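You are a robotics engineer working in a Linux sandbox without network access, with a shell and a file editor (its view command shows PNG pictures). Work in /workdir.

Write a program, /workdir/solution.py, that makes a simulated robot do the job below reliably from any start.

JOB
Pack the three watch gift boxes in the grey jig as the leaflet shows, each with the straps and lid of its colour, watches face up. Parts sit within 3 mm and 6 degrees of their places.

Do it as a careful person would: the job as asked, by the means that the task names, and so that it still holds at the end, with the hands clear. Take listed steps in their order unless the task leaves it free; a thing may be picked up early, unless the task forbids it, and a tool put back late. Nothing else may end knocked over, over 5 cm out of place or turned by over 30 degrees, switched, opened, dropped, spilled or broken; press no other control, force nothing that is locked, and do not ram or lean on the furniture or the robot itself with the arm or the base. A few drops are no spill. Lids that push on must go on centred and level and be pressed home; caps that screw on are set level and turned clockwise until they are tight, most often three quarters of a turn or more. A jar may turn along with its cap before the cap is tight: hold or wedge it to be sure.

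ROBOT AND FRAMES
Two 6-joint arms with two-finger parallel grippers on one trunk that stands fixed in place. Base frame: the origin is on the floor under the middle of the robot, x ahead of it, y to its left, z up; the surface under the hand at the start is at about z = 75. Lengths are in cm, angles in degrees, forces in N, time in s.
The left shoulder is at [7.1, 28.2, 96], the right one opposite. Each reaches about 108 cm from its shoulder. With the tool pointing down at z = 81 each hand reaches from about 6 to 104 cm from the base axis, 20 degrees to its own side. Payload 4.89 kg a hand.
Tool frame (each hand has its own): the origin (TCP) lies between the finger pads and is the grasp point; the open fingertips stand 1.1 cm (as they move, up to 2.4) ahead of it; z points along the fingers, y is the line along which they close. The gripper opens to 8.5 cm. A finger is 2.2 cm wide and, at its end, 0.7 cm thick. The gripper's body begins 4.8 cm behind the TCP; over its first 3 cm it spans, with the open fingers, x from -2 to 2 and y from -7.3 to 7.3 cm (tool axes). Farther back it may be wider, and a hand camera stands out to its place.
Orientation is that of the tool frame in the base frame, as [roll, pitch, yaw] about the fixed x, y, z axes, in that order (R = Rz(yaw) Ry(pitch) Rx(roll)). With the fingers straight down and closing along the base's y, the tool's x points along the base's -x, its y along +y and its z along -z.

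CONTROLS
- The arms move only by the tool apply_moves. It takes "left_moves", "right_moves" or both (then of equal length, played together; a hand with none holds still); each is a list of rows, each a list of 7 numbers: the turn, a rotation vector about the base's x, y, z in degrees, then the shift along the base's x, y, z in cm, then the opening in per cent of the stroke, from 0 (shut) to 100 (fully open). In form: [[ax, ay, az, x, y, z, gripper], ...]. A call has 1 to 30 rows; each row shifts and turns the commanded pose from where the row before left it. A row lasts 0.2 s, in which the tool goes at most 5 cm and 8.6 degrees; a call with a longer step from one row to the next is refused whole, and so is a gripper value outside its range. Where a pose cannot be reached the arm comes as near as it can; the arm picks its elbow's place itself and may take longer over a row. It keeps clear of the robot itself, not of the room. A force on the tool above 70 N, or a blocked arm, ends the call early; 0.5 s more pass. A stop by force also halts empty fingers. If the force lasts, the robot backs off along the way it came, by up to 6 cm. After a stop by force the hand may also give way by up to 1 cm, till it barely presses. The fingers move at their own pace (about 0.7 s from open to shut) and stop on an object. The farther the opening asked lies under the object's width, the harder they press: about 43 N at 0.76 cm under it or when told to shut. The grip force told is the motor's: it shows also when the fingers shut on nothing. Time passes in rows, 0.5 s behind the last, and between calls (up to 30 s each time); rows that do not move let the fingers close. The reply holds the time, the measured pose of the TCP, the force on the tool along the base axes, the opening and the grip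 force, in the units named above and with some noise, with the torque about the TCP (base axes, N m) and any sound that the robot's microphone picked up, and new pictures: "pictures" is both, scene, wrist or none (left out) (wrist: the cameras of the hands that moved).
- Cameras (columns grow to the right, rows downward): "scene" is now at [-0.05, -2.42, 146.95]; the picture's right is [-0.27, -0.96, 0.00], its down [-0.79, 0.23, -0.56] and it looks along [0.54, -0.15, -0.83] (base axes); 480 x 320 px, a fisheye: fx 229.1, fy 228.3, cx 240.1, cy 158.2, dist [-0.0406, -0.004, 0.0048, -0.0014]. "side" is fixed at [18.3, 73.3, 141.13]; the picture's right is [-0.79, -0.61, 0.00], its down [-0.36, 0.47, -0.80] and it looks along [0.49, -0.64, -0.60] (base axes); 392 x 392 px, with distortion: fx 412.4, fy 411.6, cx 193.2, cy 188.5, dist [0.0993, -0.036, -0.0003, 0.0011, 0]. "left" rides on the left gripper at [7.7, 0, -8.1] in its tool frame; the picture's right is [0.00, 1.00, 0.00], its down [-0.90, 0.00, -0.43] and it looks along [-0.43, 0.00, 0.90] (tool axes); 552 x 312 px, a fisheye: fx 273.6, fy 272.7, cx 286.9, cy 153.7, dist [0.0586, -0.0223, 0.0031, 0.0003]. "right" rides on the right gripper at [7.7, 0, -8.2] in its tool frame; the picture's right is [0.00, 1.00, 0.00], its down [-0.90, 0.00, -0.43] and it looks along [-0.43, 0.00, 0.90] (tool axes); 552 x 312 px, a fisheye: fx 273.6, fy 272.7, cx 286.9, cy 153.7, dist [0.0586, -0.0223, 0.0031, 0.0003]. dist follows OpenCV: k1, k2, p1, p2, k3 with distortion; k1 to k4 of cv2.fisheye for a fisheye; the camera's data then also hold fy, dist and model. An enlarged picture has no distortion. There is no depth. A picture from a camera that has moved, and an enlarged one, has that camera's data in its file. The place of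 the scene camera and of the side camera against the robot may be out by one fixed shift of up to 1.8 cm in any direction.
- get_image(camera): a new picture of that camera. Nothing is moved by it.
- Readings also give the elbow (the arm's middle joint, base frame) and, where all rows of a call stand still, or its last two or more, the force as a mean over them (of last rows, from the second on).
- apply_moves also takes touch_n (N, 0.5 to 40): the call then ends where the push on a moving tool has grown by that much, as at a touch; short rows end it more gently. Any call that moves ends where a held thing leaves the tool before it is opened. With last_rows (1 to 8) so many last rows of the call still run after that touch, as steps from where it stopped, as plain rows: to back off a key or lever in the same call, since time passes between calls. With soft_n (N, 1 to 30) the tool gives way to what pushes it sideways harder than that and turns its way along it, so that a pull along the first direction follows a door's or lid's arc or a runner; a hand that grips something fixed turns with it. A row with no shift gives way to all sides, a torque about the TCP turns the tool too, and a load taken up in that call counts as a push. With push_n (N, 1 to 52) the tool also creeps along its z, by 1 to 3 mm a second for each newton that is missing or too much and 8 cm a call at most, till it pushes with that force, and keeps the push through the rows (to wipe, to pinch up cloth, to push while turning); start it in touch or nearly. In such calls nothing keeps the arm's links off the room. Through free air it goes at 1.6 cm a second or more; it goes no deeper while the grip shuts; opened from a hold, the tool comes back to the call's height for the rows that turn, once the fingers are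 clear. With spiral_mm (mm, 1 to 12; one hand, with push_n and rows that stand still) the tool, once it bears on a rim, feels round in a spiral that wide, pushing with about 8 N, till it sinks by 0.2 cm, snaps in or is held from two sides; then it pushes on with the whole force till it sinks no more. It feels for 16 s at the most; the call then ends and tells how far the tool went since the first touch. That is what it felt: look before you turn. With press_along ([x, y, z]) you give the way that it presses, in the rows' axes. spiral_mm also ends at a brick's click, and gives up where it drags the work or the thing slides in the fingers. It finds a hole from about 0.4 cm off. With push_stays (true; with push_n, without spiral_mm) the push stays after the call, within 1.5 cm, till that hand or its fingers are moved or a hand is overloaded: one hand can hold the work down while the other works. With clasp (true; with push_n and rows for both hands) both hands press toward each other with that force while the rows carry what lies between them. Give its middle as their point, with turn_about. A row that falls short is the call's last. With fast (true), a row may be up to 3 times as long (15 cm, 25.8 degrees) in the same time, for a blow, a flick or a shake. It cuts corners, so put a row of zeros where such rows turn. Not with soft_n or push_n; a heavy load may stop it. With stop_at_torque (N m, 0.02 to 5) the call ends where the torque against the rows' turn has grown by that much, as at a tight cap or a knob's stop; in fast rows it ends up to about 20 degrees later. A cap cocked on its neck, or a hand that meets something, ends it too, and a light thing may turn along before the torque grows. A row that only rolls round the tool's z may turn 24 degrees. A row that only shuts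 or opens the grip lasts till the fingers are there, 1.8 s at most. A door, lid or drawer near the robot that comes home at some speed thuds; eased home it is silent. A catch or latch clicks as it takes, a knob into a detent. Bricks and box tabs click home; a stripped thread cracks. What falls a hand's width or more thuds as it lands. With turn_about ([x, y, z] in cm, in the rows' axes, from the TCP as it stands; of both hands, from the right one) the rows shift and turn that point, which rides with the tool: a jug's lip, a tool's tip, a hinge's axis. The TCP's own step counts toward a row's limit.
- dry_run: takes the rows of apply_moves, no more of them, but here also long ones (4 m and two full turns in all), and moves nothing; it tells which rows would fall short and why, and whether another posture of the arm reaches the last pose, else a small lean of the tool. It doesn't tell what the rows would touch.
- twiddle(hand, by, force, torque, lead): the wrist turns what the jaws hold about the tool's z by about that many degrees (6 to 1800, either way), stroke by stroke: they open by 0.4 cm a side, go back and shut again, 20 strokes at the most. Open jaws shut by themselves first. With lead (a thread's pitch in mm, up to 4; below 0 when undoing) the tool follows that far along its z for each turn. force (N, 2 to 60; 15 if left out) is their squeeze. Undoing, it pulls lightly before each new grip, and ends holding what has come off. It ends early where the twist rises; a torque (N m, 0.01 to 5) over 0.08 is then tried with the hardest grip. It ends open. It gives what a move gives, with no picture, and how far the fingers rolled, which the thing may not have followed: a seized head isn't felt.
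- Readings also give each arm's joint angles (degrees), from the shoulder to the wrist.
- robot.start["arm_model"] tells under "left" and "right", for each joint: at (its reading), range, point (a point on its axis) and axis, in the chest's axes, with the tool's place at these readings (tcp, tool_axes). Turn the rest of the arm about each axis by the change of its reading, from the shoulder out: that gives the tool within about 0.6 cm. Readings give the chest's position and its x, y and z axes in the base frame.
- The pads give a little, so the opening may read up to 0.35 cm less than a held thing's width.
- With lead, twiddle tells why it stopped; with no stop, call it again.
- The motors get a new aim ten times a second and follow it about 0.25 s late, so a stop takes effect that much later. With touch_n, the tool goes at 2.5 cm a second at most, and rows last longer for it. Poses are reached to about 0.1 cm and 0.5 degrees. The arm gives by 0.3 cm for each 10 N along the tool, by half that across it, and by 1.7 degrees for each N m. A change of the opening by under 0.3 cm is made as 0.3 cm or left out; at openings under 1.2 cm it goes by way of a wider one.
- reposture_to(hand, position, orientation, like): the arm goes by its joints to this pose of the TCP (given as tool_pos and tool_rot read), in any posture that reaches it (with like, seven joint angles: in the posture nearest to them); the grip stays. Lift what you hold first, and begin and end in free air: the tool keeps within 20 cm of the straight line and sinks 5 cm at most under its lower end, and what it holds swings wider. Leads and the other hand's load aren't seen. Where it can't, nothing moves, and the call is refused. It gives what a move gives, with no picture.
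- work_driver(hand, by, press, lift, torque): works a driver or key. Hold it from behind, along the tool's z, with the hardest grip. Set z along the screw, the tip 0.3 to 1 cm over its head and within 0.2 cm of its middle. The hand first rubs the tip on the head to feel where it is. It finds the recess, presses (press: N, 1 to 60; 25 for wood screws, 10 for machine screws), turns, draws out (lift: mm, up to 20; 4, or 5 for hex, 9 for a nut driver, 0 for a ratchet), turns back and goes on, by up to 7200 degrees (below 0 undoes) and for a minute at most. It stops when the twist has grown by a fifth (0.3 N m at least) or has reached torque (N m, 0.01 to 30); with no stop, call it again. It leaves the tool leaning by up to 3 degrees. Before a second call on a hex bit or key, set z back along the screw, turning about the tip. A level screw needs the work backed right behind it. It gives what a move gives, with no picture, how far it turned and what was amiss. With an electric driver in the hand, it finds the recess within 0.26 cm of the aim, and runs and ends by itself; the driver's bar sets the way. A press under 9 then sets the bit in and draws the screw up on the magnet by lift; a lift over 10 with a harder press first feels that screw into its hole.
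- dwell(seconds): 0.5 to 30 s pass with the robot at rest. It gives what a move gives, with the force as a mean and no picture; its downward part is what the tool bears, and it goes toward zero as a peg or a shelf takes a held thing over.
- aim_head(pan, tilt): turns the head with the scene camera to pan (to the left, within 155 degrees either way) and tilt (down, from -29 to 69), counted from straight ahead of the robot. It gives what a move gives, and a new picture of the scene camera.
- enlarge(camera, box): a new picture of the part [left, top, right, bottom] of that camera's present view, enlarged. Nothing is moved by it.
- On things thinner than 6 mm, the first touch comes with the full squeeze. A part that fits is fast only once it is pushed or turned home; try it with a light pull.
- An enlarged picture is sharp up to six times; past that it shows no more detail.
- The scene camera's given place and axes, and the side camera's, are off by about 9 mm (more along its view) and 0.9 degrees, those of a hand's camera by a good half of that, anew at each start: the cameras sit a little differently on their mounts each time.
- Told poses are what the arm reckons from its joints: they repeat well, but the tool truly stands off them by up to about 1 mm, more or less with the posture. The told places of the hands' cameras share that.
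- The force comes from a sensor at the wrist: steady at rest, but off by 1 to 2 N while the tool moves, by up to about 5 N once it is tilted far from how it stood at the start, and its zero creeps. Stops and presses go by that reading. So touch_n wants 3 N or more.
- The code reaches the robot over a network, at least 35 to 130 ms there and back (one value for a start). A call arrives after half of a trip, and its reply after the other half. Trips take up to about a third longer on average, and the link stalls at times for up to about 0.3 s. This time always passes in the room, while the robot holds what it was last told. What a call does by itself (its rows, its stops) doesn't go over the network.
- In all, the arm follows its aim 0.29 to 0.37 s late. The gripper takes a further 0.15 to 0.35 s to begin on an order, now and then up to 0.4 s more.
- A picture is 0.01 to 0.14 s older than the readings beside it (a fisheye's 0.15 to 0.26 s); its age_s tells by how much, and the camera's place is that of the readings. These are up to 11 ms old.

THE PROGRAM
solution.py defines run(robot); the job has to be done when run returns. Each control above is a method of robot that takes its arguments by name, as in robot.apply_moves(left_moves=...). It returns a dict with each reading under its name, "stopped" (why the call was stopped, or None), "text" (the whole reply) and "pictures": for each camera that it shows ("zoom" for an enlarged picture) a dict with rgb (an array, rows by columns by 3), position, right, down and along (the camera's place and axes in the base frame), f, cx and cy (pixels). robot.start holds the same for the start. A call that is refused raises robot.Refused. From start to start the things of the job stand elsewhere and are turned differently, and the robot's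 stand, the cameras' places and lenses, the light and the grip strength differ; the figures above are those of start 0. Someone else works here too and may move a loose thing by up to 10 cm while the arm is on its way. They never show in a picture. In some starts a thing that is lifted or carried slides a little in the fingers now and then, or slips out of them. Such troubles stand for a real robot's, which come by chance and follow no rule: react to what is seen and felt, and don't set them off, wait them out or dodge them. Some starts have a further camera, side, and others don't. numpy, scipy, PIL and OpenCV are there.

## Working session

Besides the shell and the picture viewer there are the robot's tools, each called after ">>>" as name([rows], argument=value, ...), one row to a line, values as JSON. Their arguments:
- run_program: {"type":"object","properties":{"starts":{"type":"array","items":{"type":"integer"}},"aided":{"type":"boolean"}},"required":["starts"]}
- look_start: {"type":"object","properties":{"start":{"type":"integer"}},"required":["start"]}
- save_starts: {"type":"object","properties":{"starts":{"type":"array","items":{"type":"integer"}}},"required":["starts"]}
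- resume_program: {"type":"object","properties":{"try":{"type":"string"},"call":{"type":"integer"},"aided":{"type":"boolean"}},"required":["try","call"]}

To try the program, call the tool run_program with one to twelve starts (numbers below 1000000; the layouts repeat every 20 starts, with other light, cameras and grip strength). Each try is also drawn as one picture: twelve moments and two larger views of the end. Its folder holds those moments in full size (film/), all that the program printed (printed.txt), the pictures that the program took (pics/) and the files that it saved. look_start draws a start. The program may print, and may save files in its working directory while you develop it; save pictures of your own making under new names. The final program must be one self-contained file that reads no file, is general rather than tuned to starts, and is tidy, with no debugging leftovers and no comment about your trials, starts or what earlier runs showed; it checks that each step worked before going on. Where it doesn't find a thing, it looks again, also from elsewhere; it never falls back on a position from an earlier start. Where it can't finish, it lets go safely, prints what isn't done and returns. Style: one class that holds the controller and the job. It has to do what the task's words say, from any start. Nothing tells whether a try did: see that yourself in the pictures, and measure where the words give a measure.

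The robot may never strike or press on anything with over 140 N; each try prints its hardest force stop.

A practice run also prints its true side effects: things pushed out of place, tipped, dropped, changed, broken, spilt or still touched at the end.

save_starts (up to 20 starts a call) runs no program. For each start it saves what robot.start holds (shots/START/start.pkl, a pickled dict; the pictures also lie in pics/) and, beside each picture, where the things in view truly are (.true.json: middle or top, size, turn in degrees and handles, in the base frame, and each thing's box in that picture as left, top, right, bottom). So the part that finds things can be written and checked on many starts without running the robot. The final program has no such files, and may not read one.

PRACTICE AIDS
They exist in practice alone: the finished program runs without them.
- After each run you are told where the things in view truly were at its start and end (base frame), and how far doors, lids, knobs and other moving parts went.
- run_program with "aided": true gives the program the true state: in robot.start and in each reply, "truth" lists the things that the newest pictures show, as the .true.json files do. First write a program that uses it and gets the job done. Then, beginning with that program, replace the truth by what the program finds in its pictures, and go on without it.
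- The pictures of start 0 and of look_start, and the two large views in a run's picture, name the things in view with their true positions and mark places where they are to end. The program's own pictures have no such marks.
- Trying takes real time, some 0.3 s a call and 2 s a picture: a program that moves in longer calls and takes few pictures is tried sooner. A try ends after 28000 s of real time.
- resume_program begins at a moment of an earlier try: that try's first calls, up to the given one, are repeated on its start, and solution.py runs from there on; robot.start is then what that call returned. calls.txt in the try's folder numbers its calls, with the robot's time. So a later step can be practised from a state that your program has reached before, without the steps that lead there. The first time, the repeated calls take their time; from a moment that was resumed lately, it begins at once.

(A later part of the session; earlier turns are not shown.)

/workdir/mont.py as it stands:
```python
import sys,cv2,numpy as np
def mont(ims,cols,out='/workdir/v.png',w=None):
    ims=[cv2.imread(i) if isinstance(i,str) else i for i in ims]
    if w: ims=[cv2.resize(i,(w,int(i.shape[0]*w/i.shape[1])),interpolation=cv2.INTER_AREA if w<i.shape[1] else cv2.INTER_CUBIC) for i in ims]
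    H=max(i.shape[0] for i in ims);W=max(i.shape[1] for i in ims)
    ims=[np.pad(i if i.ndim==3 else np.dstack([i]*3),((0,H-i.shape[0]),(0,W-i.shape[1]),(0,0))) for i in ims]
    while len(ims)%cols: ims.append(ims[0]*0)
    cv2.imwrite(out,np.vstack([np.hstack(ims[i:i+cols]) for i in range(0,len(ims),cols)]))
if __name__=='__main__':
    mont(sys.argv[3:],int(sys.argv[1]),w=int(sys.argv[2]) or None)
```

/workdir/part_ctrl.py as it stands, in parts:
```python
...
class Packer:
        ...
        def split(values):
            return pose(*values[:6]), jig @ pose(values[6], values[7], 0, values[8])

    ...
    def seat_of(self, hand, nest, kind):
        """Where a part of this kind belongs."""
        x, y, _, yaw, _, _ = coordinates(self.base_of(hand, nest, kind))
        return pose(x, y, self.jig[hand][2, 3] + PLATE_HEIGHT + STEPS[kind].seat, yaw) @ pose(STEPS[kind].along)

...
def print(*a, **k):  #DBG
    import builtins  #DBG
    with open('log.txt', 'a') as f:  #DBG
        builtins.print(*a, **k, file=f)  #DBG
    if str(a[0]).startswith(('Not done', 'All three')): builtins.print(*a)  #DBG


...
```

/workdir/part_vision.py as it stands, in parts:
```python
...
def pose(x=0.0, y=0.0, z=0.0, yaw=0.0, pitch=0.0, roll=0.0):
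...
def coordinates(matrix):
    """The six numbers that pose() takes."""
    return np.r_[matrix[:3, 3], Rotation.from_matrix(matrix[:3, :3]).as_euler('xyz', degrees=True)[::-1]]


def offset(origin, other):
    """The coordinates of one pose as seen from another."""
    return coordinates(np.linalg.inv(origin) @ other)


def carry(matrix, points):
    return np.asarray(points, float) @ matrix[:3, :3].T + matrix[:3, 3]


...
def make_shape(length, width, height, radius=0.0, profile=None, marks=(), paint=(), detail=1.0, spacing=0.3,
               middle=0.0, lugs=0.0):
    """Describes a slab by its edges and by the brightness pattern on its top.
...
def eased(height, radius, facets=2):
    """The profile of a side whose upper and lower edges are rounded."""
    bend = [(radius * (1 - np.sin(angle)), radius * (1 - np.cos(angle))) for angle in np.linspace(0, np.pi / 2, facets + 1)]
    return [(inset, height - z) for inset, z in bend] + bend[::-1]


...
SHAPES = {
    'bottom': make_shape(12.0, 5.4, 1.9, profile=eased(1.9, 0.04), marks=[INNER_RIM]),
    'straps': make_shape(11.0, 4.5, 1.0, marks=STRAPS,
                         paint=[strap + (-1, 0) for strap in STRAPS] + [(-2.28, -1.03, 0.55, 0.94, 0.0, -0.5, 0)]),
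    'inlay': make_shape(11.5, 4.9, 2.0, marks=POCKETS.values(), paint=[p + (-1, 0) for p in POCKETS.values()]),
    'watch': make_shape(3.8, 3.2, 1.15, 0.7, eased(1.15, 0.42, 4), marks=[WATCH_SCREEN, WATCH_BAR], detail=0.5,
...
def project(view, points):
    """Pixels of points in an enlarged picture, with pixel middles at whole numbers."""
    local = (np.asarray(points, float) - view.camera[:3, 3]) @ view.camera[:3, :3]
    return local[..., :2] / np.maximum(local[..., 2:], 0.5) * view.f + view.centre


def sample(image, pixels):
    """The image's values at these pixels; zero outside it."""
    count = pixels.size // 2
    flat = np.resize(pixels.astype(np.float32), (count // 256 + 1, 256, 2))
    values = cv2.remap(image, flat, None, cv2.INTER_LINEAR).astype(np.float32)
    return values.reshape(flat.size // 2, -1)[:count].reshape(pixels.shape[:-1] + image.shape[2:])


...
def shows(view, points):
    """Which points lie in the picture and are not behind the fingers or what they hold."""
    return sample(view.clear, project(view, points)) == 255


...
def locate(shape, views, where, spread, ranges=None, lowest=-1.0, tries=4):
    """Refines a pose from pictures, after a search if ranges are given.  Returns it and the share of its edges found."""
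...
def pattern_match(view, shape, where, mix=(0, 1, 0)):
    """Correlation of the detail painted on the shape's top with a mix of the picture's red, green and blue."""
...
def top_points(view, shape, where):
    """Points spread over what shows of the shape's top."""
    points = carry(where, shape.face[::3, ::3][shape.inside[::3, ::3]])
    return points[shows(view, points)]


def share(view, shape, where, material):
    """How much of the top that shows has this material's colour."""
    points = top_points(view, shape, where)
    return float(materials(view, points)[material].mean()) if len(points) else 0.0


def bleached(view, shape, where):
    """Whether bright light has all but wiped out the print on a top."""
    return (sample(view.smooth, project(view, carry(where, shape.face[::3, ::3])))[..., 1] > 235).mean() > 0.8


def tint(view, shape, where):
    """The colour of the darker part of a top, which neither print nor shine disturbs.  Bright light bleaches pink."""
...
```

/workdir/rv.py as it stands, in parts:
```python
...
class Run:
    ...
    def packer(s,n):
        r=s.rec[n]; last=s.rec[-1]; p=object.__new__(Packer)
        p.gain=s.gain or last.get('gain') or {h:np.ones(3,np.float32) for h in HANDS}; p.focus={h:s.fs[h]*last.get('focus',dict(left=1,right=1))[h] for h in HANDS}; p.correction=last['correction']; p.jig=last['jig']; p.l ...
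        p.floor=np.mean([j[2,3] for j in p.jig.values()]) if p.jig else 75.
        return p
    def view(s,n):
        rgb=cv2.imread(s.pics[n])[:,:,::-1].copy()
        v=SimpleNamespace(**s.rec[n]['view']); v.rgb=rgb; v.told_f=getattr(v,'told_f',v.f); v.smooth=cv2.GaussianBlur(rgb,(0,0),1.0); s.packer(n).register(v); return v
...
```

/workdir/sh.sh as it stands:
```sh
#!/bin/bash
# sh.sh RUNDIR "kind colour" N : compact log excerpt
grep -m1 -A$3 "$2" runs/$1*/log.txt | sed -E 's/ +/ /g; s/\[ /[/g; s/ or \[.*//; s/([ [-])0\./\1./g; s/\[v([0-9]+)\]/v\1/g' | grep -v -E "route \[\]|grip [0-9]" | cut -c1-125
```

View /workdir/runs/028_start330/film.png

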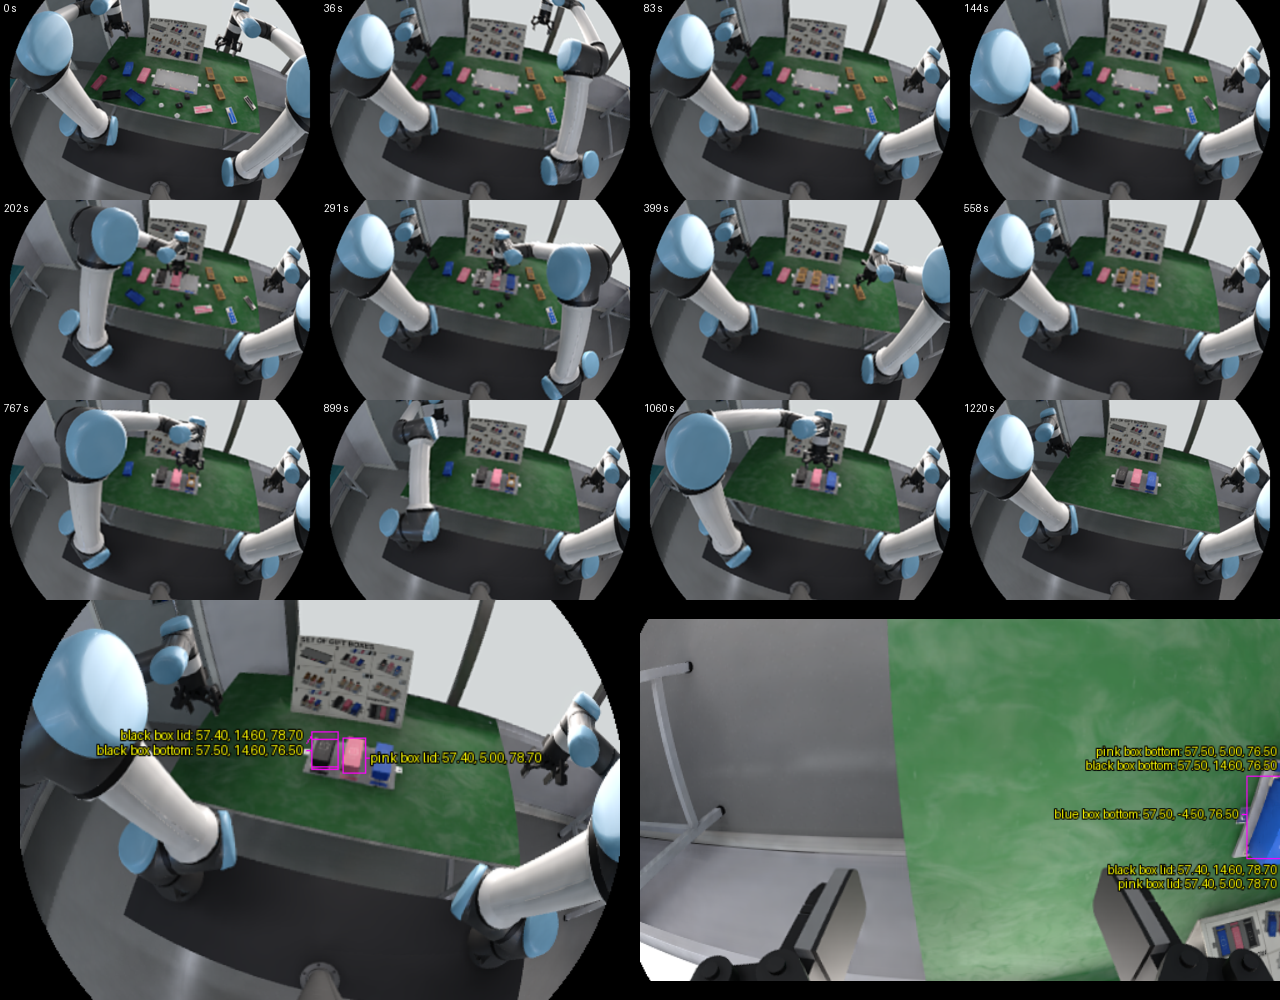

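```bash
cd /workdir && ./sh.sh 028_start330 "lid pink" 60; cat sv.py; cat rv.py
```

```text
lid pink 717.7
 v181 seen left [55.78 26.31 74.94 -3.45] .86 .85 grasp [. -. .] 6.5 -.8
 v183 first [.08 -.01 -.01 .1 -.09 .04] .69
 route [[9.0, 17.0], [9.0, .0]]
 v184 held [-. .01 .01 .02 -.14 -. ] .72
 v185 base [-.01 -.01 -.05] .8 .3
 down [. -.01 -.13 -.22 .17 -.06] short 0 False [.5, -.2, 2.6] 10.9
 v186 held [.01 -. -.01 .03 -.25 -. ] .79
 v187 level [-.06 .02 -.06 -.18 -.15 . ] .59 free [-.06 .02 -.06 -.18 -.16 .01] .59
 inspect [-.06 .02 -.06 -.18 -.15 . ] .59 None
 v188 v189 v190 stray upright None [57.5 5. ]
 v191 v192 v193 stray upright None [46.5 5. ]
 v194 v195 v196 stray upright None [68.5 5. ]
 v197 v198 v199 stray upright None [57.5 -8. ]
 v200 v201 v202 stray upright None [57.5 18. ]
lid pink 815.1
 v203 v204 v205 v206 v207 v208 v209 v210 v211 v212 v213 v214 v215 v216 v217 v218 v219 v220 v221 v222 v223 v224 v225 v226 v227
 v247 seen left [59.31 39.15 74.94 9.88] .96 .94 grasp [-. . .] 6.5 -.7
 v249 first [-.04 -.03 .06 -.01 .05 -. ] .85
 route [[9.0, 17.0], [9.0, -10.0]]
 v250 held [. . . .01 -.07 . ] .84
 v251 base [-.01 -. .02] .93 .3
 down [.02 .03 -.03 -.19 -.12 -.1 ] short 0 True [1.1, .0, .8] 9.6
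 v252 held [. -. .01 -. .26 . ] .94
 v253 level [-.11 .01 -.01 -.11 -.04 .16] .95 free [-.11 .01 -.01 -.11 -.05 .24] .95
 inspect [-.11 .01 -.01 -.11 -.04 .16] .95 .93
 recheck lid black
 v254 level [-.11 .03 -.01 .24 .49 -.06] .94 free [-.11 .03 -.01 .24 .53 -.09] .94
 inspect [-.11 .03 -.01 .24 .49 -.06] .94 .95
 recheck watch pink
 v255 v256 v257 v258 level [-.27 .02 -.01 -.76 -.03 .03] .12 free [-.54 .46 .35 -.07 -.56 -2.6 ] .18
 inspect [-.54 .46 .35 -.07 -.56 -2.6 ] .18 None
 v259 v260 v261 stray upright None [59.9 5. ]
 v262 v263 v264 stray upright None [48.9 5. ]
 v265 v266 v267 stray upright None [70.9 5. ]
 v268 v269 v270 stray upright None [59.9 -8. ]
 v271 v272 v273 stray upright None [59.9 18. ]
 recheck charger pink
 v274 v275 v276 v277 level [.15 -. -.01 . -.06 -.03] .04 free [-.35 .04 -.63 -.03 3.62 -1.94] .06
 inspect [.15 -. -.01 . -.06 -.03] .04 None
 v278 v279 v280 stray upright None [54.5 5. ]
 v281 v282 v283 stray upright None [43.5 5. ]
 v284 v285 v286 stray upright None [65.5 5. ]
 v287 v288 v289 stray upright None [54.5 -8. ]
 v290 v291 v292 stray upright None [54.5 18. ]
 recheck lid blue
 v293 level [-.09 . .02 -.12 .05 .15] .95 free [-.09 .01 .02 -.12 .05 .23] .95
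 inspect [-.09 . .02 -.12 .05 .15] .95 .94
Not done: the watch of the pink box
Not done: the charger of the pink box
Not done: the lid of the pink box
"""sv.py RUN n n n ...: montage of views with held/loose outlines"""
from rv import *
r=Run(sys.argv[1]); ims=[]; plain='-p' in sys.argv
for n in [int(a) for a in sys.argv[2:] if a[0]!='-']:
    v=r.view(n); p=r.packer(n); im=show(v,.75)
    if not plain:
        if p.held: draw(im,v,p.held.shape,v.hand@pose(*getattr(p.held,'bias',(0,0,0)))@p.held.grip)
        for q in p.loose: draw(im,v,q.shape,q.pose,(255,255,0))
    cv2.putText(im,str(n),(8,24),0,.8,(0,0,255),2); ims.append(im)
w=min(len(ims),4 if len(ims) in(4,7,8) or len(ims)>9 else 3)
while len(ims)%w: ims.append(ims[0]*0)
M=np.vstack([np.hstack(ims[i:i+w]) for i in range(0,len(ims),w)])
s=min(1,1500/M.shape[1]); cv2.imwrite('v.png',cv2.resize(M,None,fx=s,fy=s,interpolation=cv2.INTER_AREA))
"""Loads the views of a debug run."""
import pickle,glob,sys,json,os
sys.path.insert(0,'/workdir')
import solution as S
from solution import *
from mont import mont
np.set_printoptions(suppress=True,linewidth=200,precision=2)
del print
class Run:
    gain=None
    def __init__(s,name):
        s.dir=glob.glob(f'/workdir/runs/{name}*')[0]; s.rec=[None]; s.fs={h:1 for h in HANDS}
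        with open(s.dir+'/views.pkl','rb') as f:
            while True:
                try: s.rec.append(pickle.load(f))
                except EOFError: break
        for q in s.rec[1:]:
            for p in q['loose']+[q['held']]:
                if p: p.shape=SHAPES[p.kind]
        s.pics=[None]+sorted(glob.glob(s.dir+'/pics/*_zoom.png'),key=lambda f:int(os.path.basename(f).split('_')[0]))
        s.start=int(s.dir.split('start')[-1].split('_')[0])
    def __len__(s): return min(len(s.rec),len(s.pics))
    def packer(s,n):
        r=s.rec[n]; last=s.rec[-1]; p=object.__new__(Packer)
        p.gain=s.gain or last.get('gain') or {h:np.ones(3,np.float32) for h in HANDS}; p.focus={h:s.fs[h]*last.get('focus',dict(left=1,right=1))[h] for h in HANDS}; p.correction=last['correction']; p.jig=last['jig']; p.leaflet=last['leaflet']; p.nests=r['nests']; p.held=r['held']; p.loose=r['loose']; p.active=r['view']['name']; p.refusals=[]; p.opening={h:r['view']['gap'] for h in HANDS}; vars(p).update(r.get('more',{}))
        p.floor=np.mean([j[2,3] for j in p.jig.values()]) if p.jig else 75.
        return p
    def view(s,n):
        rgb=cv2.imread(s.pics[n])[:,:,::-1].copy()
        v=SimpleNamespace(**s.rec[n]['view']); v.rgb=rgb; v.told_f=getattr(v,'told_f',v.f); v.smooth=cv2.GaussianBlur(rgb,(0,0),1.0); s.packer(n).register(v); return v
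def show(v,g=1): 
    im=(255*(v.rgb[:,:,::-1]/255)**g).astype(np.uint8).copy()
    c,_=cv2.findContours((v.clear<128).astype(np.uint8),0,1);cv2.drawContours(im,c,-1,(0,255,255),1);return im
def classes(v):
    col={'green':(0,90,0),'blue':(255,60,0),'pink':(180,100,255),'brown':(0,130,200),'white':(255,255,255),'black':(0,0,0)}
    Y,X=np.indices(v.rgb.shape[:2]); P=carry(v.camera,np.dstack([(X-v.centre[0])/v.f,(Y-v.centre[1])/v.f,X*0+1])*10); m=materials(v,P)
    return np.clip(sum(m[k][...,None]*np.array(c) for k,c in col.items()),0,255).astype(np.uint8)
def draw(im,v,shape,T,col=(0,0,255),k=1):
    s=carry(np.linalg.inv(T),v.camera[:3,3])-shape.points
    seen=((s*shape.above).sum(1)>0)!=((s*shape.below).sum(1)>0)
    for u in project(v,carry(T,shape.points[seen])):
        u=(u+.5)*k-.5
        if abs(u).max()<5000: cv2.circle(im,(int(round(u[0]*8)),int(round(u[1]*8))),8,col,-1,cv2.LINE_AA,3)
def tpose(t): return pose(*t['centre'][:2],t['centre'][2]-t['size'][2]/2,t['yaw']+90)
def rect(v,T,z,hx,hy,s=0.01,grid=.5):
    # top view in the part's frame: x up, y left
    X,Y=np.meshgrid(np.arange(hx,-hx,-s),np.arange(hy,-hy,-s),indexing='ij')
    im=sample(v.rgb,project(v,carry(T,np.stack([X,Y,X*0+z],-1))))[:,:,::-1]
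    im=(255*(im/255)**.6).astype(np.uint8).copy()
    if grid:
        for x in np.arange(-np.floor(hx),hx,grid):
            r=int(round((hx-x)/s)); im[min(r,len(im)-1),::5]=(0,0,255); cv2.putText(im,'%g'%x,(0,r),0,.4,(0,255,255))
        for y in np.arange(-np.floor(hy),hy,grid):
            k=int(round((hy-y)/s)); im[::5,min(k,im.shape[1]-1)]=(0,0,255); cv2.putText(im,'%g'%y,(k,10),0,.4,(0,255,255))
    return im
def recal(r,fs=0):
    last=r.rec[-1]
    for first in (13,19):
        views=[r.view(n) for n in range(first,first+6)]; hand=views[0].name; jig=last['jig'][hand]; c0=last['correction'][hand]
        scene=lambda p:[(SimpleNamespace(**{**vars(v),'camera':v.told@c0@pose(*p[:6]),'f':v.f*(1+p[9]/100)}),jig@pose(p[6],p[7],0,p[8])) for v in views]
        p,s=fit_edges(JIG,scene,np.zeros(10),np.r_[np.ones(9),fs],(0.08,0.05,0.04,0.03))
        r.fs[hand]=1+p[9]/100; last['correction'][hand]=c0@pose(*p[:6]); last['jig'][hand]=jig@pose(p[6],p[7],0,p[8])
    return r
def kind_of(t):
    return next((k for k,w in dict(bottom='bottom',straps='strap',inlay='inlay',watch='smartwatch',charger='charger',lid='lid').items() if w in t['name']),None)
def true_pose(r,n,t):
    """truth in the arm's frame"""
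    j=r.rec[-1]['jig'][r.rec[n]['view']['name']]
    d=j[:3,3]-np.r_[np.round(j[:2,3]/2.5)*2.5,75]
    k=kind_of(t); T=tpose(t); T[2,3]=t['foot_top_z'][0]
    return pose(*d)@T
```

```bash
cd /workdir && grep -n -E " 6(6[5-9]|7[0-3])\.[0-9]" runs/028_start332/calls.txt | cut -c1-500 | head -20; head -3 runs/028_start332/calls.txt | cut -c1-300
```

```text
380:380 666.3 s apply_moves
381:381 666.4 s enlarge
382:382 666.8 s enlarge
383:383 668.7 s apply_moves
384:384 670.9 s apply_moves
385:385 671.0 s enlarge
386:386 673.1 s apply_moves
1 1.0 s apply_moves
2 2.6 s apply_moves
3 6.2 s apply_moves
```

```bash
cd /workdir && export OMP_NUM_THREADS=1 && python3 sv.py 028_start330 181 185 186 187 188 189 -p && python3 - <<'E'
from rv import *
r=Run('028_start330'); 
for n in (187,188,189,190):
    v=r.view(n); p=r.packer(n); nest=p.nests[1]; seat=p.seat_of(v.name,nest,'lid'); sh=SHAPES['lid']
    w,s=locate(sh,[v],seat,(0.1,0.1,0.1,1,.5,.5),(0.2,0.2,0,2,0,0),0.1)
    print(n,offset(seat,w).round(2),round(s,2),'match',[round(pattern_match(v,sh,w,m),2) for m in np.eye(3)],tint(v,sh,w),bleached(v,sh,w),np.median(sample(v.rgb,project(v,top_points(v,sh,w))),0), shows(v, carry(w, sh.face[::5, ::5])).mean())
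E
```

```text
187 [-0.06  0.02 -0.06 -0.18 -0.15  0.  ] 0.59 match [0.0, 0.38, -0.0] pink True [255. 246. 255.] 1.0
188 [-0.08  0.04 -0.03 -0.19 -0.11  0.01] 0.56 match [0.02, 0.33, 0.02] pink True [255. 246. 255.] 1.0
189 [-0.1   0.04 -0.02 -0.19 -0.17 -0.21] 0.76 match [0.42, 0.85, 0.63] pink False [241. 200. 226.] 1.0
190 [-0.1   0.02  0.01 -0.04 -0.39  0.14] 0.61 match [-0.02, 0.73, 0.05] pink False [255. 230. 254.] 1.0
```

View /workdir/v.png

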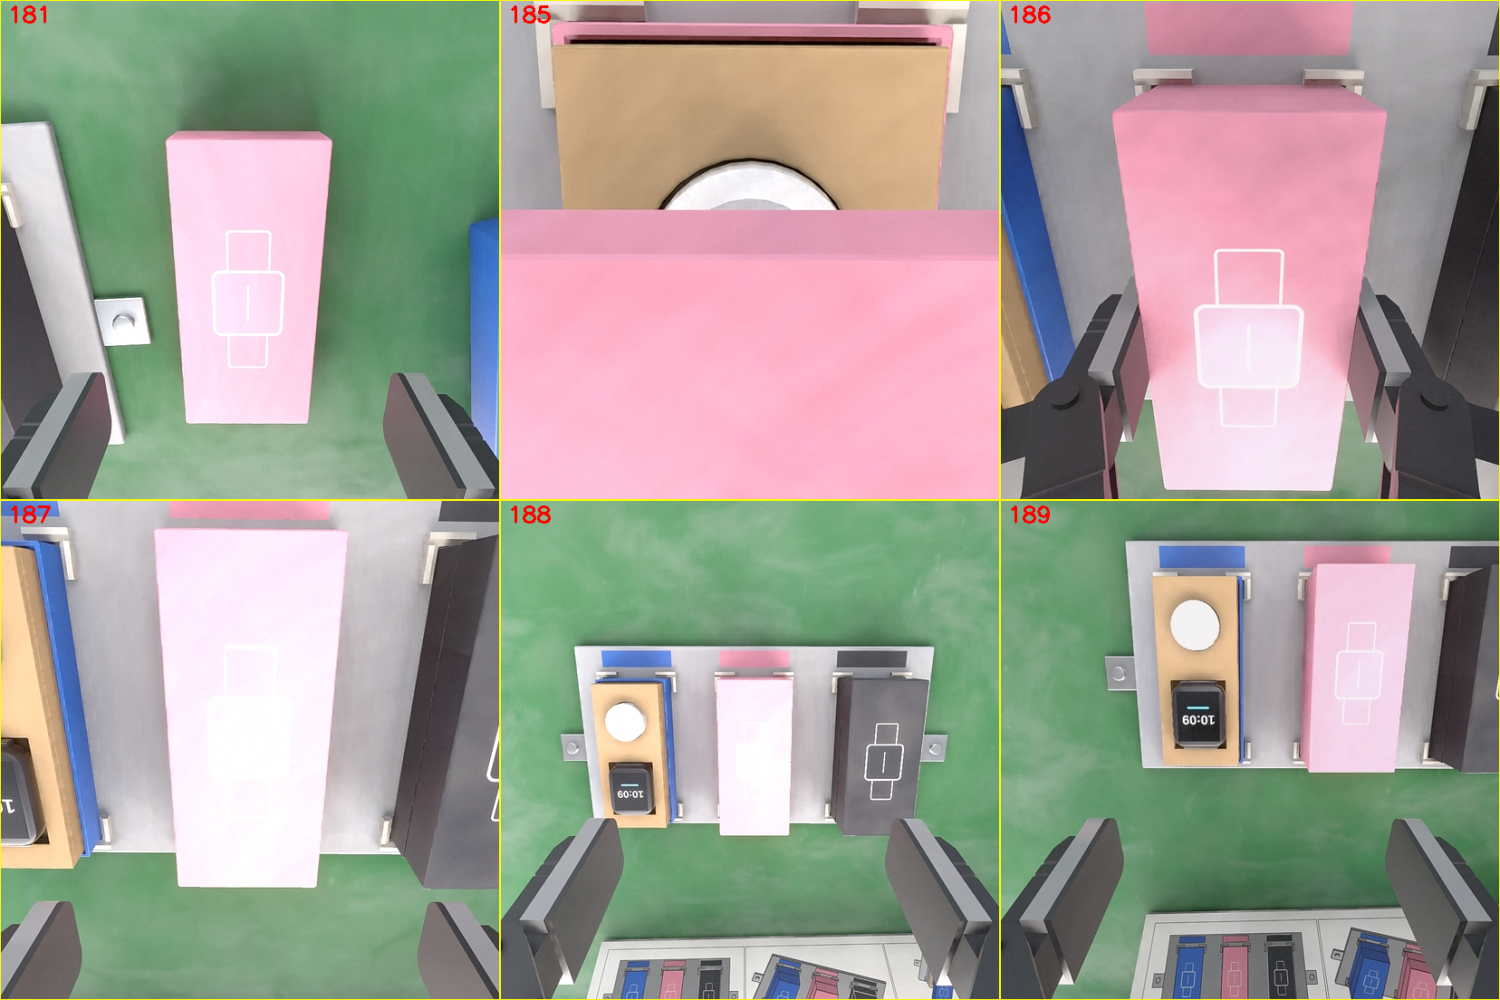

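```bash
cd /workdir && cat > t14.py <<'E'
"""margins of support / match at seen and inspect"""
import re,glob,sys,numpy as np
R={}
for d in sorted(sum((glob.glob('runs/'+a+'*') for a in sys.argv[1:]),[])):
    for l in open(d+'/log.txt').read().splitlines():
        m=re.search(r'(bottom|straps|inlay|watch|charger|lid) (black|pink|blue)( [\d.]+)?$',l)
        if m: key=m[1]+' '+(m[2] if m[1] in('bottom','straps','lid') else '')
        n=re.findall(r'\[v(\d+)\]',l)
        if n: vn=n[-1]
        m=re.search(r'(inspect|seen \w+) \[(.*?)\] ([\d.]+) ([\d.]+|None)',l)
        if m: R.setdefault((key,m[1][:4]),[]).append((float(m[3]),float(m[4]) if m[4]!='None' else -1,d[5:8]+'_'+d[-3:]+':'+vn))
for k in sorted(R):
    A=R[k]; print('%-14s%s n%3d'%(k[0],k[1],len(A)),'support',' '.join('%.2f'%a[0] for a in sorted(A)[:4]),'| match',' '.join('%.2f(%s)'%(a[1],a[2]) for a in sorted(A,key=lambda a:a[1])[:4]))
E
python3 t14.py 022 027 028; ./sh.sh 028_start335 "lid pink" 8
```

```text
bottom black  insp n 18 support 0.70 0.72 0.73 0.74 | match 0.68(022_301:30) 0.68(028_331:30) 0.69(022_300:30) 0.69(022_302:30)
bottom black  seen n 20 support 0.51 0.53 0.54 0.54 | match 0.68(028_334:25) 0.69(027_329:25) 0.70(022_300:25) 0.70(022_301:25)
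bottom blue   insp n 18 support 0.66 0.67 0.68 0.70 | match 0.69(022_304:42) 0.69(027_318:42) 0.69(027_319:45) 0.69(027_328:42)
bottom blue   seen n 20 support 0.63 0.65 0.67 0.67 | match 0.65(027_329:39) 0.68(022_305:37) 0.69(027_319:40) 0.69(028_333:37)
bottom pink   insp n 18 support 0.65 0.65 0.68 0.69 | match 0.69(022_301:36) 0.69(022_302:40) 0.69(022_303:36) 0.69(027_318:36)
bottom pink   seen n 22 support 0.59 0.60 0.62 0.62 | match 0.67(022_302:35) 0.68(022_302:31) 0.69(022_304:31) 0.69(027_327:31)
charger       insp n 62 support 0.04 0.59 0.66 0.70 | match -1.00(028_330:277) 0.59(027_319:175) 0.66(027_319:153) 0.84(022_303:138)
charger       seen n 60 support 0.63 0.65 0.66 0.67 | match 0.63(027_319:144) 0.65(027_319:166) 0.66(028_330:124) 0.67(027_319:154)
inlay         insp n 77 support 0.73 0.78 0.78 0.79 | match 0.89(027_329:75) 0.89(027_329:89) 0.90(027_319:92) 0.90(027_319:113)
inlay         seen n 62 support 0.80 0.81 0.81 0.82 | match 0.86(027_319:107) 0.87(027_329:69) 0.88(027_319:76) 0.89(028_335:77)
lid black     insp n 19 support 0.86 0.87 0.88 0.88 | match 0.93(022_301:167) 0.93(022_303:159) 0.93(027_326:169) 0.93(028_335:188)
lid black     seen n 18 support 0.64 0.68 0.68 0.69 | match 0.92(022_301:161) 0.92(022_305:148) 0.92(027_319:176) 0.93(022_304:145)
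lid blue      insp n 19 support 0.88 0.88 0.89 0.90 | match 0.93(022_301:183) 0.93(022_303:173) 0.93(028_330:253) 0.93(028_331:190)
lid blue      seen n 18 support 0.89 0.91 0.92 0.92 | match 0.92(022_301:175) 0.92(027_319:190) 0.92(027_329:164) 0.93(022_303:167)
lid pink      insp n 18 support 0.59 0.72 0.80 0.83 | match -1.00(028_330:187) 0.79(028_331:183) 0.88(028_335:197) 0.89(027_319:189)
lid pink      seen n 18 support 0.71 0.81 0.86 0.91 | match 0.72(028_335:191) 0.85(028_330:181) 0.86(027_319:183) 0.91(027_327:166)
straps black  insp n 19 support 0.92 0.92 0.93 0.94 | match 0.90(022_300:58) 0.90(022_302:53) 0.90(022_303:49) 0.90(022_304:49)
straps black  seen n 18 support 0.90 0.90 0.90 0.90 | match 0.90(028_330:46) 0.90(028_335:43) 0.91(027_319:46) 0.91(028_331:43)
straps blue   insp n 23 support 0.91 0.91 0.92 0.93 | match 0.86(022_303:63) 0.86(027_319:75) 0.87(027_327:63) 0.87(027_327:91)
straps blue   seen n 20 support 0.88 0.91 0.91 0.91 | match 0.91(027_319:60) 0.91(027_319:66) 0.91(028_330:60) 0.91(028_335:57)
straps pink   insp n 19 support 0.70 0.87 0.88 0.89 | match 0.69(027_319:59) 0.81(022_303:56) 0.82(022_302:60) 0.83(027_327:56)
straps pink   seen n 18 support 0.61 0.87 0.88 0.89 | match 0.87(027_319:53) 0.92(028_333:50) 0.93(022_300:59) 0.93(022_301:50)
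watch         insp n 74 support 0.18 0.46 0.49 0.49 | match -1.00(028_330:258) 0.78(027_319:123) 0.78(027_319:133) 0.83(027_319:143)
watch         seen n 60 support 0.51 0.54 0.55 0.56 | match 0.79(028_334:95) 0.90(022_300:114) 0.90(028_330:88) 0.91(022_300:94)
lid pink 799.8
 v189 part not there
 v190lid pink 808.0
 v191 seen left [66.66 11.29 74.96 140.63] .71 .72 grasp [. 180. .] 6.5 -.4
 v193 first [. .03 .05 -.25 -.08 . ] .68
 route [[9.0, 17.0], [9.0, .0]]
 v194 held [.01 . -.01 -.03 -.24 . ] .59
 v195 base [-.02 -.01 .04] .85 .3
```

```bash
cd /workdir && ls runs/028_start332/ ; python3 - <<'E'
from rv import *
r=Run('028_start332')
for n in (146,147,148):
    q=r.rec[n]; print(n,q['t'],coordinates(q['view']['hand']).round(2), coordinates(q['held'].grip).round(2), q['view']['name'])
p=r.packer(147); print(coordinates(p.seat_of('right',p.nests[2],'charger')).round(2), coordinates(p.leaflet).round(1))
E
grep -h "STOP" runs/02[2378]*/log.txt | grep -v "left the tool" | cut -c1-230
```

```text
calls.txt
film
film.png
log.txt
pics
printed.txt
solution.py
views.pkl
146 666.3 [ 59.54 -14.49  83.32  -0.22   0.02   0.19] [-0.02 -0.   -2.51  0.2   0.   -0.2 ] right
147 666.3 [ 59.54 -14.49  83.32  -0.22   0.03   0.19] [-0.02 -0.   -2.51  0.2   0.   -0.2 ] right
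148 670.9 [ 59.44 -14.5   81.12   0.27   0.05   0.19] [-0.02 -0.   -2.51  0.2   0.   -0.2 ] right
[ 59.48 -14.51  78.31   0.21   0.     0.  ] [79.7 -8.8 75.   3.7  0.   0. ]
   STOP stopped in row 5 (right hand): the force on the tool passed its limit at 70 N (the readings are from after the stop); the commanded pose is now the measured one [59.44, -14.5, 81.12] 2.76 18.7 670.9
```

```bash
cd /workdir && python3 - <<'E'
import re,glob,numpy as np
R={}
for d in sorted(glob.glob('runs/022*')+glob.glob('runs/02[78]*')):
    for l in open(d+'/log.txt').read().splitlines():
        m=re.search(r'(bottom|straps|inlay|watch|charger|lid) (\w+) ([\d.]+)$',l)
        if m and 'recheck' not in l: kind=m[1]
        m=re.search(r'down \[(.*?)\] short ([\d.]+) (True|False) \[(.*?)\]',l)
        if m:
            v=np.array(m[1].split(),float); R.setdefault(kind,[]).append((v[2]-float(m[2]),float(m[2]),m[3]=='True',float(m[4].split(',')[2]),v[0],v[1],d[-3:]))
for k in ('straps','watch','charger'):
    A=R[k]; print(k,len(A),'short',np.percentile([a[1] for a in A],[0,50,100]),'stopped',sum(a[2] for a in A),'Fz>1.5',sum(a[3]>1.5 for a in A))
    print('   ',' '.join('%s(z%.2f s%.2f %.2f %.2f)'%(a[6],a[0],a[1],a[4],a[5]) for a in A if a[2] or a[0]>.1))
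E
./sh.sh 028_start330 "charger blue" 22; ./sh.sh 028_start333 "lid pink" 22;  ./sh.sh 028_start332 "lid pink" 18
```

```text
straps 56 short [1.   1.57 1.66] stopped 1 Fz>1.5 1
    318(z0.11 s1.59 0.01 0.02) 326(z0.01 s1.52 0.03 0.03) 329(z0.11 s1.57 -0.06 -0.06)
watch 54 short [0.   0.22 0.39] stopped 1 Fz>1.5 3
    318(z0.10 s0.24 0.04 0.02) 327(z0.02 s0.00 0.04 0.02)
charger 58 short [0.14 0.22 0.33] stopped 3 Fz>1.5 9
    302(z0.06 s0.20 -0.01 0.07) 319(z0.13 s0.20 -0.00 0.00) 330(z0.11 s0.23 0.01 -0.05) 330(z0.12 s0.23 -0.03 0.01) 332(z-0.02 s0.32 -0.03 0.01) 333(z0.01 s0.25 -0.03 0.04) 334(z0.15 s0.18 0.05 0.01)
charger blue 644.9
 v160 seen left [32.21 .07 74.94 -. ] .71 .71 grasp [. -. .] 3.9 1.5
 v162 first [-.02 -.01 . . . . ] .66
 v163 held [-.01 -.01 . . . -. ] .67
 v164 base [.02 . -.1 ] .81 .3
 down [.01 -.05 .34 .01 . . ] short .23 False [.8, .1, -.2] 17.2
 v165 held [-. . . . . .] .66
 v166 base [.01 .02 .03] .81 .3
 down [-.03 .01 .35 -.02 . . ] short .23 False [.7, -.4, -.2] 17.3
 v167 held [. -. . -. . -.] .68
 v168 base [.01 -.03 -.03] .82 .3
 down [-. -.04 .27 .01 . . ] short .23 False [.2, .0, .7] 17.6
 v169 held [-. . . -. . .] .7
 v170 v171 v172 v173 level [.04 -.03 .01 . .06 .04] .88 free [.04 -.03 .01 -. .08 .06] .88
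 inspect [.04 -.03 .01 . .06 .04] .88 .97
 base [.03 -.02 .16] .66 1.0
lid black 685.5
 v174 seen left [62.95 53.26 74.94 46.61] .77 .94 grasp [. -. .] 6.5 -.3
lid pink 790.7
 v192 seen left [86.58 23.45 74.93 171. ] .94 .92 grasp [3. 180. .] 6.5 1.7
 v194 first [-. -.02 .06 .14 .28 -.03] .78
 route [[9.0, .0]]
 v195 held [-.02 .04 -.05 -.22 .4 .01] .62 SLID [.27 .01 -.21 -.04 -6.25 .07] .82 8.7
 v196 base [-.04 .01 -.01] .56 .3
 down [.16 .02 1.53 -.16 -.23 -.18] short 0 True [-.6, .2, .9] 8.2
 v197 held [-.02 -. -.02 -.01 -.17 -. ] .79
 v198 base [.01 .01 -.03] .62 .3
 down [.18 -.05 1.42 -.14 .24 .12] short 0 True [-.6, .2, 1.2] 8.6
 v199 held [-.03 -. -.03 -.06 -.22 -. ] .8
 v200 base [. -.02 -.02] .67 .3
 down [.13 -.07 1.35 -.17 -.04 -.08] short 0 True [-.4, .4, .6] 8.6
 v201 held [-.04 -. -.03 . -.24 -. ] .79
 v202 base [-. -.03 . ] .63 .3
 down [.07 -.04 .03 .22 .2 .07] short 0 True [-.4, .1, 1.6] 8.4
 v203 held [-.11 .01 -.05 -.13 .08 -. ] .89
 v204 level [-.02 -.02 -.04 .15 -.11 .02] .92 free [-.02 -.02 -.04 .15 -.12 .02] .92
 inspect [-.02 -.02 -.04 .15 -.11 .02] .92 .94
lid pink 718.4
 v160 seen left [68.2 17.33 74.98 169.74] .96 .93 grasp [. 180. .] 6.5 -.7
 v162 first [-.1 .02 -.04 -.14 .21 .01] .82
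 route [[9.0, 17.0], [9.0, .0]]
 v163 held [-.01 -. . .05 .19 . ] .79
 v164 base [-.02 -.01 -.01] .77 .3
 down [.02 -.06 1.12 -.26 -.01 -.11] short 0 True [.2, .1, 1.2] 9.2
 v165 held [-.01 -. .01 -.09 .49 . ] .78
 v166 base [.01 -.01 .03] .8 .3
 down [-.01 -.03 1.12 .12 -.1 -.22] short 0 True [-.1, .7, 1.1] 9.2
 v167 held [-. . .01 -.04 .33 . ] .79
 v168 base [.02 -.01 .13] .81 .3
 down [-.05 -.03 -.13 -.06 -.23 -.01] short 0 False [-.2, .1, 3.0] 8.9
 v169 held [-.01 . -.01 . -. . ] .93
 v170 level [-.06 -.06 -.01 .03 -.18 -.06] .93 free [-.06 -.07 -.01 .03 -.19 -.13] .93
 inspect [-.06 -.06 -.01 .03 -.18 -.06] .93 .94
```

```bash
cd /workdir && export OMP_NUM_THREADS=1 && python3 sv.py 028_start335 189 190 191 && python3 - <<'E'
from rv import *
for run,ns,where in (('028_start330',(187,188),None),('028_start335',(189,190,191),pose(66.66,11.29,74.96,140.63))):
  r=Run(run)
  for n in ns:
    v=r.view(n); p=r.packer(n); nest=p.nests[1]; seat=p.seat_of(v.name,nest,'lid') if where is None else where; sh=SHAPES['lid']
    w,s=locate(sh,[v],seat,(0.1,0.1,0.1,1,.5,.5),(0.2,0.2,0,2,0,0),0.1)
    blank=make_shape(12,5.4,2.4,profile=eased(2.4,.04))
    out=[]
    for lim in (256,252,249,245):
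        u=SimpleNamespace(**{**vars(v),'clear':v.clear*(cv2.GaussianBlur(v.rgb[...,1],(0,0),6)<lim)})
        out.append(round(pattern_match(u,sh,w),2))
    print(n,offset(seat,w).round(2),round(s,2),'blank',round(locate(blank,[v],w,(0.1,)*6)[1],2),'match',out,tint(v,sh,w),(sample(v.smooth, project(v, carry(w, sh.face[::3, ::3])))[..., 1] > 235).mean().round(2),np.median(sample(v.rgb,project(v,top_points(v,sh,w))),0))
E
```

```text
187 [-0.06  0.02 -0.06 -0.18 -0.15  0.  ] 0.59 blank 0.91 match [0.38, 0.48, 0.46, 0.44] pink 0.82 [255. 246. 255.]
188 [-0.08  0.04 -0.03 -0.19 -0.11  0.01] 0.56 blank 0.87 match [0.33, 0.41, 0.49, 0.35] pink 0.96 [255. 246. 255.]
189 [-0.   -0.02 -0.01  0.   -0.   -0.04] 0.6 blank 0.98 match [0.36, 0.52, 0.55, 0.42] pink 0.76 [255. 249. 255.]
190 [-0.03 -0.01 -0.01 -0.03 -0.02 -0.01] 0.77 blank 0.99 match [0.88, 0.88, 0.88, 0.88] pink 0.03 [255. 216. 244.]
191 [ 0.    0.    0.01  0.   -0.05  0.02] 0.69 blank 0.98 match [0.72, 0.72, 0.72, 0.74] pink 0.54 [255. 237. 255.]
```

View /workdir/v.png

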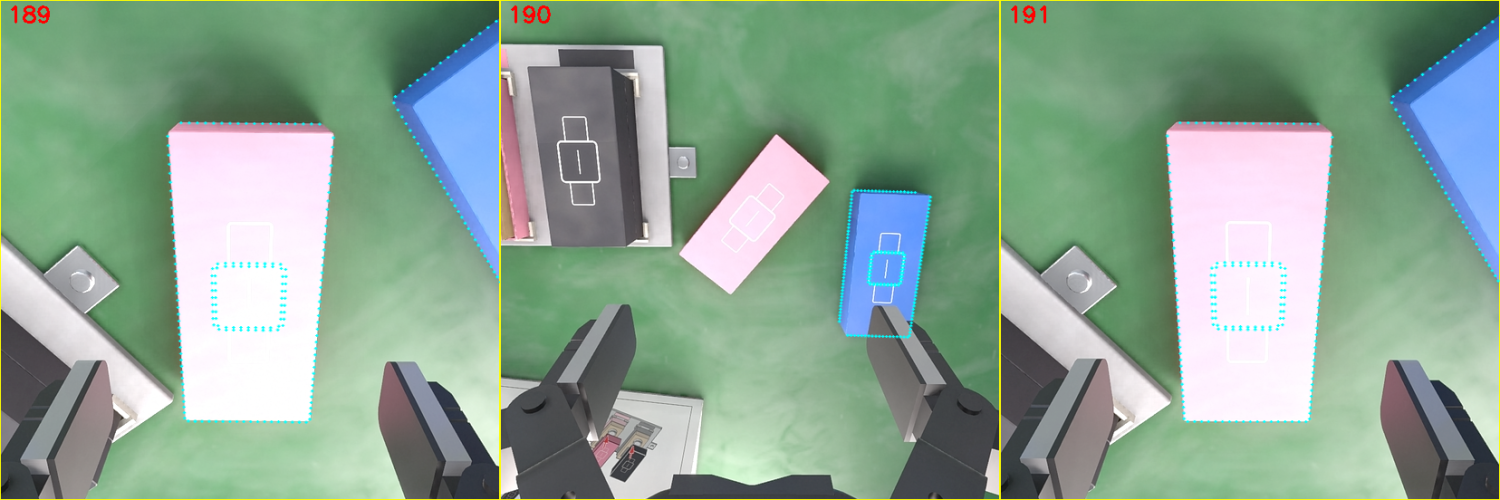

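```bash
cd /workdir && export OMP_NUM_THREADS=1 && cat > t15.py <<'E'
from rv import *
import re
blank=make_shape(12,5.4,2.4,profile=eased(2.4,.04))
def bl(v,sh,w): return float((sample(v.smooth, project(v, carry(w, sh.face[::3, ::3])))[..., 1] > 235).mean())
for d in sorted(glob.glob('runs/02[278]*')):
    r=Run(d[5:]); out={}
    for n in range(25,len(r)):
        q=r.rec[n]
        if q['held']: continue
        things=[(p.kind,p.pose) for p in q['loose'] if p.colour=='pink']
        for nest in q['nests']:
            if nest.colour=='pink' and nest.packed and list(nest.packed)[-1] in('bottom','lid','straps'):
                k=list(nest.packed)[-1]; things.append((k,q['jig'][q['view']['name']]@nest.packed[k]))
        if n>1 and n+1<len(r) and not r.rec[n+1]['held']:
            for nest,old in zip(r.rec[n+1]['nests'],q['nests']):
                if nest.colour=='pink' and len(nest.packed)>len(old.packed) and list(nest.packed)[-1] in('bottom','lid','straps'):
                    k=list(nest.packed)[-1]; things.append((k,q['jig'][q['view']['name']]@nest.packed[k]))
        things=[(k,w) for k,w in things if np.linalg.norm(w[:2,3]-q['view']['hand'][:2,3])<14]
        if not things: continue
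        v=r.view(n)
        for k,w in things:
            sh=SHAPES[k]
            if shows(v,carry(w,sh.face[::5,::5])).mean()<.85: continue
            out.setdefault(k,[]).append((round(bl(v,sh,w),2),round(share(v,sh,w,'white'),2),n))
    print(d[5:],{k:max(a) for k,a in out.items()})
E
python3 t15.py
```

```text
022_start300 {'bottom': (0.0, 0.27, 65), 'straps': (0.0, 0.3, 60), 'lid': (0.0, 0.01, 167)}
022_start301 {'bottom': (0.0, 0.28, 56), 'straps': (0.0, 0.3, 51), 'lid': (0.0, 0.01, 169)}
022_start302 {'bottom': (0.0, 0.26, 60), 'straps': (0.0, 0.3, 54), 'lid': (0.0, 0.01, 164)}
022_start303 {'bottom': (0.0, 0.28, 56), 'straps': (0.0, 0.31, 51), 'lid': (0.0, 0.01, 166)}
022_start304 {'bottom': (0.06, 0.29, 56), 'straps': (0.28, 0.35, 51), 'lid': (0.0, 0.01, 158)}
022_start305 {'bottom': (0.0, 0.29, 56), 'straps': (0.0, 0.29, 51), 'lid': (0.0, 0.01, 161)}
027_start318 {'bottom': (0.03, 0.26, 56), 'straps': (0.24, 0.3, 50), 'lid': (0.0, 0.01, 197)}
027_start319 {'bottom': (0.45, 0.63, 59), 'straps': (0.6, 0.93, 53), 'lid': (0.8, 0.99, 95)}
027_start326 {'bottom': (0.05, 0.28, 56), 'straps': (0.16, 0.32, 50), 'lid': (0.0, 0.02, 176)}
027_start327 {'bottom': (0.07, 0.28, 56), 'straps': (0.23, 0.29, 51), 'lid': (0.0, 0.01, 180)}
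027_start328 {'bottom': (0.0, 0.29, 56), 'straps': (0.28, 0.36, 50), 'lid': (0.0, 0.01, 167)}
027_start329 {'bottom': (0.0, 0.29, 59), 'straps': (0.06, 0.29, 54), 'lid': (0.0, 0.01, 163)}
028_start330 {'bottom': (0.17, 0.3, 59), 'straps': (0.32, 0.37, 53), 'lid': (0.04, 0.2, 181)}
028_start331 {'bottom': (0.2, 0.31, 56), 'straps': (0.26, 0.33, 50), 'lid': (0.0, 0.61, 183)}
028_start332 {'bottom': (0.0, 0.29, 56), 'straps': (0.24, 0.29, 50), 'lid': (0.0, 0.01, 170)}
028_start333 {'bottom': (0.0, 0.27, 56), 'straps': (0.17, 0.3, 50), 'lid': (0.0, 0.02, 193)}
028_start334 {'bottom': (0.0, 0.28, 56), 'straps': (0.11, 0.3, 50), 'lid': (0.0, 0.01, 186)}
028_start335 {'bottom': (0.11, 0.29, 56), 'straps': (0.25, 0.33, 51), 'lid': (0.77, 0.96, 189)}
```

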